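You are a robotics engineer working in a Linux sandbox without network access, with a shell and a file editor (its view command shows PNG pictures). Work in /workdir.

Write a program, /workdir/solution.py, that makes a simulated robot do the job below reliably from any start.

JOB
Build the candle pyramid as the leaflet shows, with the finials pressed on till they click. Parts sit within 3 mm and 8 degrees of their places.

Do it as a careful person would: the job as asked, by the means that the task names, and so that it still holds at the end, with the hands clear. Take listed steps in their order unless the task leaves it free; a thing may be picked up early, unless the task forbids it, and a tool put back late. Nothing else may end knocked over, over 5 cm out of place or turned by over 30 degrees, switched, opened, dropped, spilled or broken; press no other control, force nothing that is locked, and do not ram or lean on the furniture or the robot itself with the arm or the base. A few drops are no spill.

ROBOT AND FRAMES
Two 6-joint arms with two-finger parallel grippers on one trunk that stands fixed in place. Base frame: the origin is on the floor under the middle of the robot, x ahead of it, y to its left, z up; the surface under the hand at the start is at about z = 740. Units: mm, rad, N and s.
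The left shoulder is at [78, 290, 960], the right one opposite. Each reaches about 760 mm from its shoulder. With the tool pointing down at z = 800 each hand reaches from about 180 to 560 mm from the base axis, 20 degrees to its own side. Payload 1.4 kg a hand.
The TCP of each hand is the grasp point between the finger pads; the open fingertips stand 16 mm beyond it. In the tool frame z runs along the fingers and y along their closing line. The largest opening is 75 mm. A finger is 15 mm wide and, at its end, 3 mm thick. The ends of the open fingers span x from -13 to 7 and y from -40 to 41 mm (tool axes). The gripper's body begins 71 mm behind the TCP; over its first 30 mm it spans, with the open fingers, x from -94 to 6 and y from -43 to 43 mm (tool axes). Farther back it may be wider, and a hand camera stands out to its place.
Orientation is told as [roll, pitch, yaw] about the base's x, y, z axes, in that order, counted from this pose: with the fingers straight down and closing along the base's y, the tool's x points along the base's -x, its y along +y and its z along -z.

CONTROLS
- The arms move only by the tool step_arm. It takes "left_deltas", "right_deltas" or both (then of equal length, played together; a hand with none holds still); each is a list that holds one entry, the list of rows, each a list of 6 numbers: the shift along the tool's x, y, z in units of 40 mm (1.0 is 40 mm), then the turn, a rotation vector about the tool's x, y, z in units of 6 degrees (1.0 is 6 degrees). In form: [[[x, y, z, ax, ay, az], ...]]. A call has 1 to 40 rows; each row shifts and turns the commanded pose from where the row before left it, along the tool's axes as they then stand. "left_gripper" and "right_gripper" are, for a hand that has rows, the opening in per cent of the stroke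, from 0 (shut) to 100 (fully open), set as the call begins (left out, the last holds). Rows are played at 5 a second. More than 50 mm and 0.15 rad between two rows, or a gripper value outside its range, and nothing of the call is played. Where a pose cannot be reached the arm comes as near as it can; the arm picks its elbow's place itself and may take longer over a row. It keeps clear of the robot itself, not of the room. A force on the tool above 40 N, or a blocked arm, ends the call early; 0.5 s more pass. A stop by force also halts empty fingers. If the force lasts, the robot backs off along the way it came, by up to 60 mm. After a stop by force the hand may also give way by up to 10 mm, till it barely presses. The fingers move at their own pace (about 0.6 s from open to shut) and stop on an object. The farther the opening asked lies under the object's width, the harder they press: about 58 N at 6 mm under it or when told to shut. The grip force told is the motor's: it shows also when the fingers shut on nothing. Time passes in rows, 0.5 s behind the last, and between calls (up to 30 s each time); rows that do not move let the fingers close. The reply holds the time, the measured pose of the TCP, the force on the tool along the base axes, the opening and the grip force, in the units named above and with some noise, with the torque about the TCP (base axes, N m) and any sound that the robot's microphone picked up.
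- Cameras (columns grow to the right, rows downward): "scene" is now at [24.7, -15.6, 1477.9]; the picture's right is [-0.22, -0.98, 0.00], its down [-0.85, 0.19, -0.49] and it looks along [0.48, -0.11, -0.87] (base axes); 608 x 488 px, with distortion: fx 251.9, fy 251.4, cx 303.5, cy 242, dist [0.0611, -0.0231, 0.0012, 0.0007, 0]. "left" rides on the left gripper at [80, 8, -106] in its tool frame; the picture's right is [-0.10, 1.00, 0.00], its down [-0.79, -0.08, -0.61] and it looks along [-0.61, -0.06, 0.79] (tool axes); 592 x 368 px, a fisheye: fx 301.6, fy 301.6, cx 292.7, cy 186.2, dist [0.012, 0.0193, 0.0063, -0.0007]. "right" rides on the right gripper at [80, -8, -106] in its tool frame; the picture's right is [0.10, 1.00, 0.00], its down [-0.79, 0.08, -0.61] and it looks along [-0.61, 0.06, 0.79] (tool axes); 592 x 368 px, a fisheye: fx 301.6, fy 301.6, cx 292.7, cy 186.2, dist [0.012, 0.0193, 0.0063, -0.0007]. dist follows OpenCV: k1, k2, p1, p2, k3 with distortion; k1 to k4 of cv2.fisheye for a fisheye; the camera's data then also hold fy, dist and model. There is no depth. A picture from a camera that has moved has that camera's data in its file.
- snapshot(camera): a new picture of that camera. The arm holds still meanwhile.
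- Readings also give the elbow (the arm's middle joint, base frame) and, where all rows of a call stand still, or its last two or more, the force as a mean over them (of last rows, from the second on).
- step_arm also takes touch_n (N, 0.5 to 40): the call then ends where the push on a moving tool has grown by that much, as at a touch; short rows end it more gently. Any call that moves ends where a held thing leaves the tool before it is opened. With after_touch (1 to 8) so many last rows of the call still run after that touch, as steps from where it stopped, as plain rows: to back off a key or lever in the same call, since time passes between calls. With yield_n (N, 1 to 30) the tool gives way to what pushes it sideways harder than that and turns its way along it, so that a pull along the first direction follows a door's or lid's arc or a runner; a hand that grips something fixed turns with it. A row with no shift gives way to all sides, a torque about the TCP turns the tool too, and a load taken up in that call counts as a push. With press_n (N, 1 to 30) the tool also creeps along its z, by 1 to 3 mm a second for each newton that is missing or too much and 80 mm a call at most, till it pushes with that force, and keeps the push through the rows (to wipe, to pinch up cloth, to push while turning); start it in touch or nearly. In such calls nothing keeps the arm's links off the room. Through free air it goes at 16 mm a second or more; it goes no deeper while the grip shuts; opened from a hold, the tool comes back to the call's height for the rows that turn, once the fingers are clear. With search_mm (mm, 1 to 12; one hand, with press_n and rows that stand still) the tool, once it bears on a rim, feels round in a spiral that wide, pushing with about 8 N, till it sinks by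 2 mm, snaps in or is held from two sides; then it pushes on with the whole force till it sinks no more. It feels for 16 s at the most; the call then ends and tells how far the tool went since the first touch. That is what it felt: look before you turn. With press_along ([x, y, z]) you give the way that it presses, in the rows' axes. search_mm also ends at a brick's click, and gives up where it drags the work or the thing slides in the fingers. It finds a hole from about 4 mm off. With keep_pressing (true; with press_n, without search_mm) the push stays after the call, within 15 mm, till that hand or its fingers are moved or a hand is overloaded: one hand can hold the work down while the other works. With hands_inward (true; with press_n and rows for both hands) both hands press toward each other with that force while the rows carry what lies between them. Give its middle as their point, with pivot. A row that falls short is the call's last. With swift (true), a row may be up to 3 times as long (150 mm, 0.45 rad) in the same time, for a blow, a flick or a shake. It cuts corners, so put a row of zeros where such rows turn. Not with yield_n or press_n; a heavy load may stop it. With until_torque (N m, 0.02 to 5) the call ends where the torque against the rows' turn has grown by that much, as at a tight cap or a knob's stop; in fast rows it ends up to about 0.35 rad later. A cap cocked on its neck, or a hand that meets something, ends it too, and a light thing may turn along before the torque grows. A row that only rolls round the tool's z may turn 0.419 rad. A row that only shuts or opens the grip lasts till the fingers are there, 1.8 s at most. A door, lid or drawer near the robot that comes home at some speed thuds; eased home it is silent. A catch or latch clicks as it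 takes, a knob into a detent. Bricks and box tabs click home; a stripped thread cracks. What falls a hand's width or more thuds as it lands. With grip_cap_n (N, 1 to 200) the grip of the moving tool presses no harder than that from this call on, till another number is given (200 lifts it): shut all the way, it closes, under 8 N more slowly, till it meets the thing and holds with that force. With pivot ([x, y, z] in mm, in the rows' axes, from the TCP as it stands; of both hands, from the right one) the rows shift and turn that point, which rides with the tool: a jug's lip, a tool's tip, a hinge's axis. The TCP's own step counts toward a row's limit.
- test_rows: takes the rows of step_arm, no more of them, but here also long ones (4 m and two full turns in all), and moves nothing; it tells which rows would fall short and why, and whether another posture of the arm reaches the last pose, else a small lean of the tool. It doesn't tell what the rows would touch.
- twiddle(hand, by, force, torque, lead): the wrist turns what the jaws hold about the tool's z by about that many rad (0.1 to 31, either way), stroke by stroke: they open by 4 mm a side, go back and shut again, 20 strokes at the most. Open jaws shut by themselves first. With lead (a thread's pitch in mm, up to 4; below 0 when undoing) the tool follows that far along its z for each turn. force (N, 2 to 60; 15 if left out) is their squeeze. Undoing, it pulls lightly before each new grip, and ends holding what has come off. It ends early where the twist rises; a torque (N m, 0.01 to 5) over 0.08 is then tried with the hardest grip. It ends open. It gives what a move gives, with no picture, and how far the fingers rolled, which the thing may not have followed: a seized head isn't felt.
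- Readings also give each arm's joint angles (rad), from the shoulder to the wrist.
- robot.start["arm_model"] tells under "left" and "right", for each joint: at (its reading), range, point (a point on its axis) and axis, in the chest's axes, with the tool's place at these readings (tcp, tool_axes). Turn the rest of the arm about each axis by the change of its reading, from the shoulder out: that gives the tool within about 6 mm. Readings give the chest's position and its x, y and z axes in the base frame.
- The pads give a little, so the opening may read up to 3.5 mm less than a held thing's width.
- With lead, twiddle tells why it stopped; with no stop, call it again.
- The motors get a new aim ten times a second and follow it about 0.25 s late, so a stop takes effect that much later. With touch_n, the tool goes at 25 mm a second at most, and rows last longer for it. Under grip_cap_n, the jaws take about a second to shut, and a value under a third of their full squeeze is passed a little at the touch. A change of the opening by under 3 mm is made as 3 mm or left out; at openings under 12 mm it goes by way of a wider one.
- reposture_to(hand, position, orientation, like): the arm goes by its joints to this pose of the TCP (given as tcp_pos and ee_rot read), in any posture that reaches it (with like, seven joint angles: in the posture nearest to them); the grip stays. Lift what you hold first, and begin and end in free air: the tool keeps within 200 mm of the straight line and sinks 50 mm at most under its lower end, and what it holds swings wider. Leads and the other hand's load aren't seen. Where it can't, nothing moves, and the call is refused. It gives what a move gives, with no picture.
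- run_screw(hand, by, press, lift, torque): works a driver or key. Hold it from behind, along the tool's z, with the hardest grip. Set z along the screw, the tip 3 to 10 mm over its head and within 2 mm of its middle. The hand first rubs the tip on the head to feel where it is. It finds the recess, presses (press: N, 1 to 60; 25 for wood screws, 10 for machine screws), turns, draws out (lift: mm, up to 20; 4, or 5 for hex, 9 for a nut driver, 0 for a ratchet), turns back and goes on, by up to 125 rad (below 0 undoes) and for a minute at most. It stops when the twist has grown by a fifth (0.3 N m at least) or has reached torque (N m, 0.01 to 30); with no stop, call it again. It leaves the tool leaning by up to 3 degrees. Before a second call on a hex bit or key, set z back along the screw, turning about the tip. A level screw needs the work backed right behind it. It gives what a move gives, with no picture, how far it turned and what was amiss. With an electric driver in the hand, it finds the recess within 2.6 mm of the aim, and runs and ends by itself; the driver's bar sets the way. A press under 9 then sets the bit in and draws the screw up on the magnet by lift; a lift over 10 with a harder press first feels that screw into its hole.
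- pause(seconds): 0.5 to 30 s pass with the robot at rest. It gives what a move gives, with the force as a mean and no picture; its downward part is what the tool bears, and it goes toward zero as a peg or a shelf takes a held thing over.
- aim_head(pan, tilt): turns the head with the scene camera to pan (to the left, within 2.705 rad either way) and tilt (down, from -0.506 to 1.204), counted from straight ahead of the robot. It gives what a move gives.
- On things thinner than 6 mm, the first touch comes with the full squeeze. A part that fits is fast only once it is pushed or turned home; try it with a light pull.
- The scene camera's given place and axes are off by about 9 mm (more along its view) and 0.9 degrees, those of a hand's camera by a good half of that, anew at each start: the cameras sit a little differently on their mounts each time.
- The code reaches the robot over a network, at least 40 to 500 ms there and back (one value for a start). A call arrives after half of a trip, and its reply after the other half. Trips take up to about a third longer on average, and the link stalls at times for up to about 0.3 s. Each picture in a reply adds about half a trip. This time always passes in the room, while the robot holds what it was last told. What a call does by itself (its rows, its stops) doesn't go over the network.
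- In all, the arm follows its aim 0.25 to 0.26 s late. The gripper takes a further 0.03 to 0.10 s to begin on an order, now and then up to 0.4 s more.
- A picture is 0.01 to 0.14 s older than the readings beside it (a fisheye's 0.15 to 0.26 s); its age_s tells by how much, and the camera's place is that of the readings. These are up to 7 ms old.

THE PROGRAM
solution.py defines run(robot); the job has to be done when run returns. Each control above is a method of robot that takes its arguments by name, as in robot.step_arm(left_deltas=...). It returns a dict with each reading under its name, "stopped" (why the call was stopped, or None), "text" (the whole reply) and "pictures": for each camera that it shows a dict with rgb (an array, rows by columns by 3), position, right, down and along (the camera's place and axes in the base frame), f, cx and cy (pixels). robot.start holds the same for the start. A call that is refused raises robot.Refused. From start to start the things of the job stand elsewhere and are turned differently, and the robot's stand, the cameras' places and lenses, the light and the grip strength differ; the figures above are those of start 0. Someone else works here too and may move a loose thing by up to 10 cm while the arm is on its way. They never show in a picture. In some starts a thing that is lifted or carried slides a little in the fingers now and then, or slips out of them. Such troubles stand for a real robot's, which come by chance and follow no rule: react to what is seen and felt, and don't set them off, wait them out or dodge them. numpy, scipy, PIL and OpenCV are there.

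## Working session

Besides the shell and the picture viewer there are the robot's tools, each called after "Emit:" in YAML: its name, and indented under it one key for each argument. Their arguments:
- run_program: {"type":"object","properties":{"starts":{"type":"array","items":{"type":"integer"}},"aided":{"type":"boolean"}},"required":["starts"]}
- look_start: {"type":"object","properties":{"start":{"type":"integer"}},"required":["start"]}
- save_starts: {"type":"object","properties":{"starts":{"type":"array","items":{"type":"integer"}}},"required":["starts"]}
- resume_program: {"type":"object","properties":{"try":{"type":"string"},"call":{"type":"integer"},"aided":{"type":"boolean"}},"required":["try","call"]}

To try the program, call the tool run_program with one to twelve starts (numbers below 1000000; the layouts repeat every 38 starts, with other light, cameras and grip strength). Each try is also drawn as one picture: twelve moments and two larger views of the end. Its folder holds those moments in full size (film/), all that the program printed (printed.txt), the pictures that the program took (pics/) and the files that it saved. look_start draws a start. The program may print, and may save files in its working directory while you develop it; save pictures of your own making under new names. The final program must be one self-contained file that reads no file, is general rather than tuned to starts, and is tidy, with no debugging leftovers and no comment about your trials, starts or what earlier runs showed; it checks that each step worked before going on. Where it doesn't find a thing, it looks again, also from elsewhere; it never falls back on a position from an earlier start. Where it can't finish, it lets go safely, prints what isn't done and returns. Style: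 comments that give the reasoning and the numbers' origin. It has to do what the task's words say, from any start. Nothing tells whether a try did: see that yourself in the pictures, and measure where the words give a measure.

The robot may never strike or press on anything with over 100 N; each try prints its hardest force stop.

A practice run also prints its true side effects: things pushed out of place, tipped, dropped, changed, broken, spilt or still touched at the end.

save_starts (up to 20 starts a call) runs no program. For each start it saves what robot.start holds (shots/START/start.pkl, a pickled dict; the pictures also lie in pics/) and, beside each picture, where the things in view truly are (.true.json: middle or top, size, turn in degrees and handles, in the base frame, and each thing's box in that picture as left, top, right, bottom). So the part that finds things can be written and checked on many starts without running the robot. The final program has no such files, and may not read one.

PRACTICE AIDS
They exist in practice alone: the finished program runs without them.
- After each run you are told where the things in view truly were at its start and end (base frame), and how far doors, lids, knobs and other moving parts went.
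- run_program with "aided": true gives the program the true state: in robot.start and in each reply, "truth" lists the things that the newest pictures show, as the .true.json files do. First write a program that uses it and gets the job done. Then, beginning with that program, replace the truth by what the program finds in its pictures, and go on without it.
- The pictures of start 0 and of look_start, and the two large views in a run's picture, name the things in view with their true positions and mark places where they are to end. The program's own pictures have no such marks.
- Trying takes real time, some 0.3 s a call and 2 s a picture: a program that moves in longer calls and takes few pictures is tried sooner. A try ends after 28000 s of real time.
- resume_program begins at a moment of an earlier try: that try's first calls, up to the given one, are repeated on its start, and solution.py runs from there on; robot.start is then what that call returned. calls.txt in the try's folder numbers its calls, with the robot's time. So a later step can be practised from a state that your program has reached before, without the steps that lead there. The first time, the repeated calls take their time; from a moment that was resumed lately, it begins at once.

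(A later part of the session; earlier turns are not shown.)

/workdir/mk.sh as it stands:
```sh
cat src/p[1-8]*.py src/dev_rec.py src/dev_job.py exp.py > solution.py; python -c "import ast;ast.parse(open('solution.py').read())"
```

```bash
cd /workdir && ls src tmp | head -100 && wc -l src/*.py && cat tmp/resume.txt; ls runs | tail -20
```

```text
src:
dev_job.py
dev_rec.py
p1_frames.py
p2_shapes.py
p3_vision.py
p4_arm.py
p5_survey.py
p6_plan.py
p7_hands.py
p8_job.py
p9_run.py

tmp:
5.png
R.npy
a.png
b.png
cal_start10.pkl
cal_start21.pkl
cal_start8.pkl
e1.py
e10.py
e11.py
e2.py
e3.py
e4.py
e40.py
e41.py
e42.py
e43.py
e44.py
e45.py
e46.py
e47.py
e48.py
e49.py
e5.py
e50.py
e51.py
e52.py
e53.py
e54.py
e55.py
e56.py
e57.py
e58.py
e6.py
e7.py
e8.py
e9.py
exp_probe2.py
far.py
foot.py
guard.pkl
insp.py
leads.npy
log.pkl
m0
m0.png
m1
m1.png
m11
m13
m16
m18
m2
m22
m25
m28
m3
m31
m35
m5
m7
mem.txt
o.txt
o1.txt
o2.txt
obs.pkl
q.py
q1.py
q2.py
q3.py
q4.py
r1.py
rec.pkl
resume.txt
s1.py
sol035.py
src_bak1
src_bak2
src_bak3
src_bak4
src_bak5
survey_0.pkl
survey_1.pkl
survey_11.pkl
survey_13.pkl
survey_16.pkl
    43 src/dev_job.py
    16 src/dev_rec.py
   167 src/p1_frames.py
   283 src/p2_shapes.py
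   349 src/p3_vision.py
   356 src/p4_arm.py
   324 src/p5_survey.py
   243 src/p6_plan.py
   379 src/p7_hands.py
   472 src/p8_job.py
    14 src/p9_run.py
  2646 total
/workdir/runs/038_start24/state367.pkl
036_start4
036_start6
036_start8
036_start9
037_start9
038_start21
038_start23
038_start24
038_start26
038_start27
038_start29
038_start30
038_start32
038_start33
038_start34
038_start35
038_start36
039_start24
rp
w
```

```bash
cd /workdir && echo /workdir/runs/038_start27/state922.pkl > tmp/resume.txt && ls runs/038_start27/state922.pkl && bash mk.sh && cat exp.py src/dev_job.py src/p9_run.py && cat fin.py
```

```text
runs/038_start27/state922.pkl
TROUBLES=[0]
def trouble_hook(b):
    TROUBLES[0]+=1
    if os.path.exists('/workdir/tmp/stop_on_trouble') or TROUBLES[0]>7 or CLOCK[0].time>3300: traceback.print_exc(file=LOG); raise RuntimeError('stop')
def run(robot):
    b=begin(robot,Builder)
    try: b.build(); note('DONE')
    except Exception: traceback.print_exc(file=LOG,chain=False); LOG.flush()
import io, os
LOG=open('log.txt','w'); CLOCK=[None]; SEEN=[0]
def note(*a): print('%4d'%(CLOCK[0].n if CLOCK[0] else 0),*['%.2f'%x if isinstance(x,(float,np.floating)) else x for x in a],file=LOG,flush=True)
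def sounds(t): return [l[:90] for l in dict.fromkeys(t.split("\n")) if any(w in l.lower() for w in('sound','click','thud','slid','slip','heard'))]
def seen(b,views,fits,subjects):
    SEEN[0]+=1; ims=[]
    for v in views:
        F=[f for (w,t),f in fits.items() if w is v]; c=v.project(subjects[-1].place*.6+subjects[-1].middle*.4); R=110 if subjects[-1].shape.radius<30 else 170
        im=cv2.resize((np.clip((v.rgb/255.)**.75*1.15,0,1)*255).astype(np.uint8),None,fx=3,fy=3,interpolation=cv2.INTER_CUBIC)
        for f in F:
            W=getattr(f,'weights',None)
            if W is None or len(W)!=len(f.pixels): W=np.zeros(len(f.pixels))
            for p,w in zip(f.pixels,W): cv2.circle(im,tuple(int(x) for x in((p+.5)*3-.5)*16),22,(0,255,255) if w>.4 else (255,0,255),-1,cv2.LINE_AA,4)
        c=np.clip(c,R,v.size-R).astype(int); im=im[3*(c[1]-R):3*(c[1]+R),3*(c[0]-R):3*(c[0]+R)][::-1,::-1,::-1]
        ims.append(cv2.resize(im,(600,600),interpolation=cv2.INTER_AREA))
    cv2.imwrite('look%03d.jpg'%SEEN[0],np.hstack(ims))
    note('  look',SEEN[0],' | '.join(' '.join('%s%d'%(t.shape.name[:2],f.quality*100) for (w,t),f in fits.items() if w is v) for v in views),
         'arm',twist_of(inverse(views[0].parent.pose_at(views[0].parent.angles))@views[0].parent.local)[:3].round(1))
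class Pick(pickle.Pickler):
    def persistent_id(s,o):
        if isinstance(o,Recorder): return ('robot',)
        if isinstance(o,Shape): return ('shape',ALL_SHAPES.index(o))
        if isinstance(o,type) and globals().get(o.__name__) is o and o.__module__==Shape.__module__: return ('class',o.__name__)
class Unpick(pickle.Unpickler):
    def persistent_load(s,p): return CLOCK[0] if p[0]=='robot' else ALL_SHAPES[p[1]] if p[0]=='shape' else globals()[p[1]]
ALL_SHAPES=[BASE,TURNTABLE,CROWN,WHEEL,PILLAR,CANDLE,TREE,FINIAL,SHAFT,WIDE_RACK,LONG_RACK,LEAFLET,SLEEVE,*FINGERS,PALM,WRIST,CUP,BAR]
def checkpoint(b,label=''):
    v,b.views=b.views,[]
    with open('state%d.pkl'%CLOCK[0].n,'wb') as f: Pick(f).dump(b)
    b.views=v; note('CHECKPOINT',label,'t=%.0f'%CLOCK[0].time,'cpu=%.0f'%time.process_time(),'mem=%d'%(__import__('resource').getrusage(0).ru_maxrss/1024))
    if os.path.exists('/workdir/tmp/stop_at') and label==open('/workdir/tmp/stop_at').read().strip(): raise RuntimeError('stop at')
def begin(robot,cls):
    CLOCK[0]=r=Recorder(robot)
    if robot.start['time_s']>1:
        f=open('/workdir/tmp/resume.txt').read().strip(); r.n=int(f.split('state')[-1][:-4]); b=Unpick(open(f,'rb')).load(); b.__class__=cls
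        if not hasattr(b,'casts'): b.casts=old_casts(f)
        for a in b.arms:
            if not hasattr(a,'aim_known'): a.aim_known=False; a.readings=robot.start[a.name+'_joint angles']
        return b
    return cls(r)
def old_casts(f):
    import glob
    return {c:bench_tint(cv2.imread(sorted(glob.glob(os.path.dirname(f)+'/pics/*_%s.*g'%c))[0])[...,::-1]) for c in('left','right','scene')}
def run(robot):
    builder = Builder(robot)
    try:
        builder.build()
        print("The pyramid is built.")
    except (Trouble, robot.Refused) as trouble:
        print(f"Giving up: {trouble}.")
        for _ in range(3):
            with contextlib.suppress(Trouble, robot.Refused):
                builder.back_off(True)
        for shape, *_ in STEPS:
            missing = COUNTS[shape] - sum(part.foot is not None for part in builder.all(shape))
            if missing:
                print(f"Not done: {missing} x {shape.name}.")
"""Builds the final solution.py: drops #DEV lines; a '#DEV-' guard also dedents its body."""
import glob,ast
out,guard=[],None
for l in ''.join(open(f).read() for f in sorted(glob.glob('/workdir/src/p*.py'))).split('\n'):
    ind=len(l)-len(l.lstrip())
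    if guard is not None and l.strip() and ind<=guard: guard=None
    if l.endswith('#DEV-'): guard=ind
    elif not l.endswith('#DEV'): out.append(l[4:] if guard is not None else l)
s='\n'.join(out); ast.parse(s); open('/workdir/solution.py','w').write(s); print(len(out),'lines; longest',max(map(len,out)))
```

Emit:
resume_program:
  try: "038_start27"
  call: 922
  aided: true

```text
start 27: the program ran to its end; ended at 2277 s after 104 calls; force stops 0; side effects: none; picture: runs/040_start27/film.png
truly, at the start (base frame, mm): pyramid base middle [484.0, 12.0, 755.0], turned 179.0 degrees; maple turntable middle [345.0, -272.0, 753.0], turned -118.0 degrees; cherry crown middle [517.0, -212.0, 752.0], turned -96.0 degrees; fan shaft middle [258.0, -134.0, 825.0], turned -90.0 degrees; vane wheel middle [495.0, 216.0, 763.0], turned -85.0 degrees; maple pillar middle [312.0, 264.0, 822.0], turned -93.0 degrees; turned tree middle [348.0, -7.0, 767.0], turned -71.0 degrees; red candle middle [258.0, 266.0, 780.0], turned -93.0 degrees; maple pillar middle [310.0, 216.0, 822.0], turned -93.0 degrees; turned tree middle [367.0, 294.0, 767.0], turned -172.0 degrees; red candle middle [256.0, 218.0, 780.0], turned -93.0 degrees; maple pillar middle [308.0, 168.0, 822.0], turned -93.0 degrees; turned tree middle [208.0, -12.0, 767.0], turned -4.0 degrees; red candle middle [254.0, 170.0, 780.0], turned -93.0 degrees; maple pillar middle [306.0, 120.0, 822.0], turned -93.0 degrees; turned tree middle [309.0, 60.0, 767.0], turned 86.0 degrees
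truly, at the end (base frame, mm): pyramid base middle [481.0, 9.0, 755.0], turned 179.0 degrees; maple turntable middle [481.0, 10.0, 776.0], turned -89.0 degrees; cherry crown middle [481.0, 9.0, 883.0], turned -91.0 degrees; fan shaft middle [481.0, 10.0, 851.0], turned -49.0 degrees; vane wheel middle [481.0, 10.0, 941.0], turned -101.0 degrees; maple pillar middle [439.0, -31.0, 818.0], turned -98.0 degrees; red candle middle [402.0, 11.0, 796.0], turned -155.0 degrees; maple pillar middle [440.0, 51.0, 819.0], turned -107.0 degrees; red candle middle [480.0, -71.0, 796.0], turned -111.0 degrees; turned tree middle [451.0, 9.0, 791.0], turned -165.0 degrees; red candle middle [483.0, 89.0, 796.0], turned -54.0 degrees; maple pillar middle [521.0, -33.0, 819.0], turned -118.0 degrees; walnut finial middle [440.0, 51.0, 895.0], turned -167.0 degrees; walnut finial middle [522.0, 50.0, 895.0], turned -161.0 degrees; walnut finial middle [439.0, -31.0, 895.0], turned -141.0 degrees; turned pot middle [260.0, 545.0, 759.0], turned -90.0 degrees
```

```bash
cd /workdir && cut -c1-190 runs/040_start27/log.txt | grep -v "^ *[0-9]* *\(step\|mv\)" | head -120; grep CHECKPOINT runs/038_start27/log.txt | tail -5
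```

```text
 922 FETCH fan shaft for [470.39  11.49 770.26] cost 1.93
 922   pick [ 273.11 -133.92  825.13] tilt 1 left 0.93 [ 0.2  -0.6  -0.77]
 924   pin right [-0.71 -1.12  0.4   0.3  -0.47 -0.02] None
 926   pin left [ 0.4   0.32 -1.1   1.15 -0.19  0.16] None
 928     settle 1 [0.6  0.38 0.48] [ 0.07 -0.11 -0.05]
 930   look 1 fa71 arm [-0.8  1.   2.9]
 931     settle 1 [-1.46  0.1  -0.62] [0.48 0.07 0.04]
 933   look 2 fa76 arm [ 0.  -0.4  1. ]
 934     settle 1 [0.55 0.85 0.23] [ 0.39 -0.16 -0.02]
 934    at grasp [-0.55 -0.85 -0.23]
 935    opening 14.40 16 [ 91.57   0.09 114.48]
 936    observer [   0.   -253.77  118.33] 0.35 938 17
 939     settle 2 [ 0.83 -0.72  1.12] [ 0.48  0.71 -0.28]
 942   look 3 fa70 | lo96 ba73 fa83 arm [-0.4 -2.1 -0.5]
 942   rack [0.97 0.97] [ 0.01  0.19 -0.  ] [-1.33  0.74  4.62]
 943   look 4 fa71 arm [0. 0. 0.]
 943   deliver SEAT [471.17  10.65 851.43] 0.96 [ 0.54 -0.32 -0.78]
 947     settle 2 [-0.38 -0.35  0.68] [0.08 0.15 0.23]
 950     settle 2 [ 0.94 -0.42  0.5 ] [ 0.26 -0.01 -0.07]
 950    observer [-136.94 -237.19   58.22] 0.43 449 30
 953   look 5 fa83 | va60 wi87 ba69 tu54 cr47 fa80 arm [-3.4 -4.2 -0. ]
 955     settle 2 [-1.36 -0.39 -0.05] [-0.13 -0.43  0.19]
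 962     settle 6 [ 0.32 -0.31  1.33] [ 0.05 -0.09  0.08]
 964   look 6 fa86 | va65 wi87 ba70 tu53 cr48 fa80 arm [ 0.7 -0.9 -0.2]
 964    observer [-330.69  -88.61   72.77] 0.36 590 62
 967   look 7 fa86 | va76 ba68 tu63 cr59 fa86 | va63 wi86 ba70 tu53 cr46 fa80 arm [-0.2 -0.1  0.3]
 967    miss [-0.39 -0.26] h 3.05 [-0.06 -0.26  0.  ]
 968    dipped [-1.13  0.11 -3.55]
 970   look 8 cr94 fa85 | va77 ba68 tu62 cr55 fa91 arm [-0.8  0.3 -0.3]
 970    seen [ 0.63  0.14 -2.9 ]
 970     settle 0 [-0.63 -0.14 -0.  ] [ 0.49 -0.01  0.27]
 973   look 9 ba61 cr58 fa79 | va76 ba67 tu57 cr54 fa84 arm [ 1.7  0.6 -0.9]
 973    miss [-2.67  1.44] h 8.17 [-0.24 -0.15  0.  ]
 974     settle 1 [ 0.6  -0.46 -0.54] [-0.15 -0.18  0.15]
 976   look 10 ba64 cr59 fa78 | va76 ba68 tu56 cr54 fa89 arm [-0.  -0.1  0.2]
 976    miss [-0.76  0.22] h 5.48 [-0.37 -0.37  0.  ]
 977    dipped [-1.04  0.54 -2.59]
 979   look 11 ba65 cr61 fa79 | va76 ba68 tu52 cr54 fa89 arm [ 0.2 -0.1 -0.2]
 979    seen [-0.6   0.53 -2.12]
 984   look 12 ba65 cr54 fa56 | va76 ba69 tu52 cr54 fa88 arm [ 0.1 -0.6  0.4]
 984 RESULT [-0.11  0.57  0.01] 0.56
 984   fallen tr42 tr42 tr42 tr42 pi42 pi42 pi42 pi42 ca42 ca42 ca42 ca42
 985 CHECKPOINT fan shaft t=2193 cpu=13 mem=248
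 985 FETCH vane wheel for [471.46   9.88 918.43] cost 1.93
 985   pick [483.83 217.96 761.65] tilt 1 left 0.96 [ 0.61 -0.16 -0.78]
 987     settle 0 [-1.43  0.39 -0.17] [-0.02 -0.09 -0.31]
 989   look 13 ba69 va89 arm [ 0.4 -2.4 -3.2]
 990     settle 1 [-0.6  -0.56 -1.46] [-0.24  0.22 -0.76]
 992   look 14 ba68 va65 arm [ 0.3  0.3 -0.5]
 992     settle 0 [ 0.67  0.59 -1.17] [ 0.09  0.16 -0.31]
 992    at grasp [-0.67 -0.59  1.17]
 993    opening 16.40 18 [25.92  0.68 38.81]
 995   look 15 ba71 va63 arm [0.3 0.2 0.4]
 995   deliver SEAT [473.17  10.1  941.95] 0.85 [ 0.54 -0.32 -0.78]
 998     settle 1 [ 1.32 -0.14  1.48] [0.37 0.15 0.3 ]
1000     settle 1 [ 0.62 -0.21 -1.44] [-0.54  0.41 -0.11]
1000    observer [-193.66 -193.66   58.22] 0.62 520 23
1003   look 16 ba55 fa56 va67 | ba67 fa73 va54 arm [-2.9 -3.9  0.4]
1004     settle 1 [ 1.35  0.94 -0.11] [0.49 0.54 0.47]
1007     settle 2 [ 0.07 -0.14 -0.66] [ 0.21 -0.25  0.17]
1009   look 17 ba51 fa40 va68 | ba66 fa69 va62 arm [ 0.2 -0.3 -0.5]
1009    miss [-0.69  0.5 ] h 5.60 [ 0.31 -0.59  0.  ]
1011     settle 2 [ 0.16 -0.3  -1.03] [ 0.24 -0.7   0.14]
1013   look 18 ba50 fa42 va69 | ba65 fa68 va62 arm [-0.1 -0.3 -0. ]
1013    miss [-0.41 -0.1 ] h 6.08 [ 0.18 -0.65  0.  ]
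1014    dipped [-0.63 -0.01 -4.65]
1016   look 19 ba58 fa27 va67 | ba62 fa64 va62 arm [ 0.2  0.3 -0. ]
1016    seen [-0.26  0.2  -4.43]
1017    lowered [ 1.55 -1.15  1.68]
1022   look 20 ba69 va79 | ba61 fa63 va62 arm [-0.1 -0.3 -0. ]
1022 RESULT [ 0.44  0.16 -2.5 ] 0.76
1022   fallen tr42 tr42 tr42 tr42 pi42 pi42 pi42 pi42 ca42 ca42 ca42 ca42
1023 CHECKPOINT vane wheel t=2267 cpu=19 mem=256
1025     settle 0 [ 0.4  -0.35  0.03] [-0.24 -0.1  -0.1 ]
1026 DONE
 800 CHECKPOINT finial t=1793 cpu=202 mem=340
 857 CHECKPOINT finial t=1915 cpu=208 mem=340
 922 CHECKPOINT finial t=2064 cpu=216 mem=340
1257 CHECKPOINT fan shaft t=2649 cpu=252 mem=340
1301 CHECKPOINT vane wheel t=2737 cpu=259 mem=340
```

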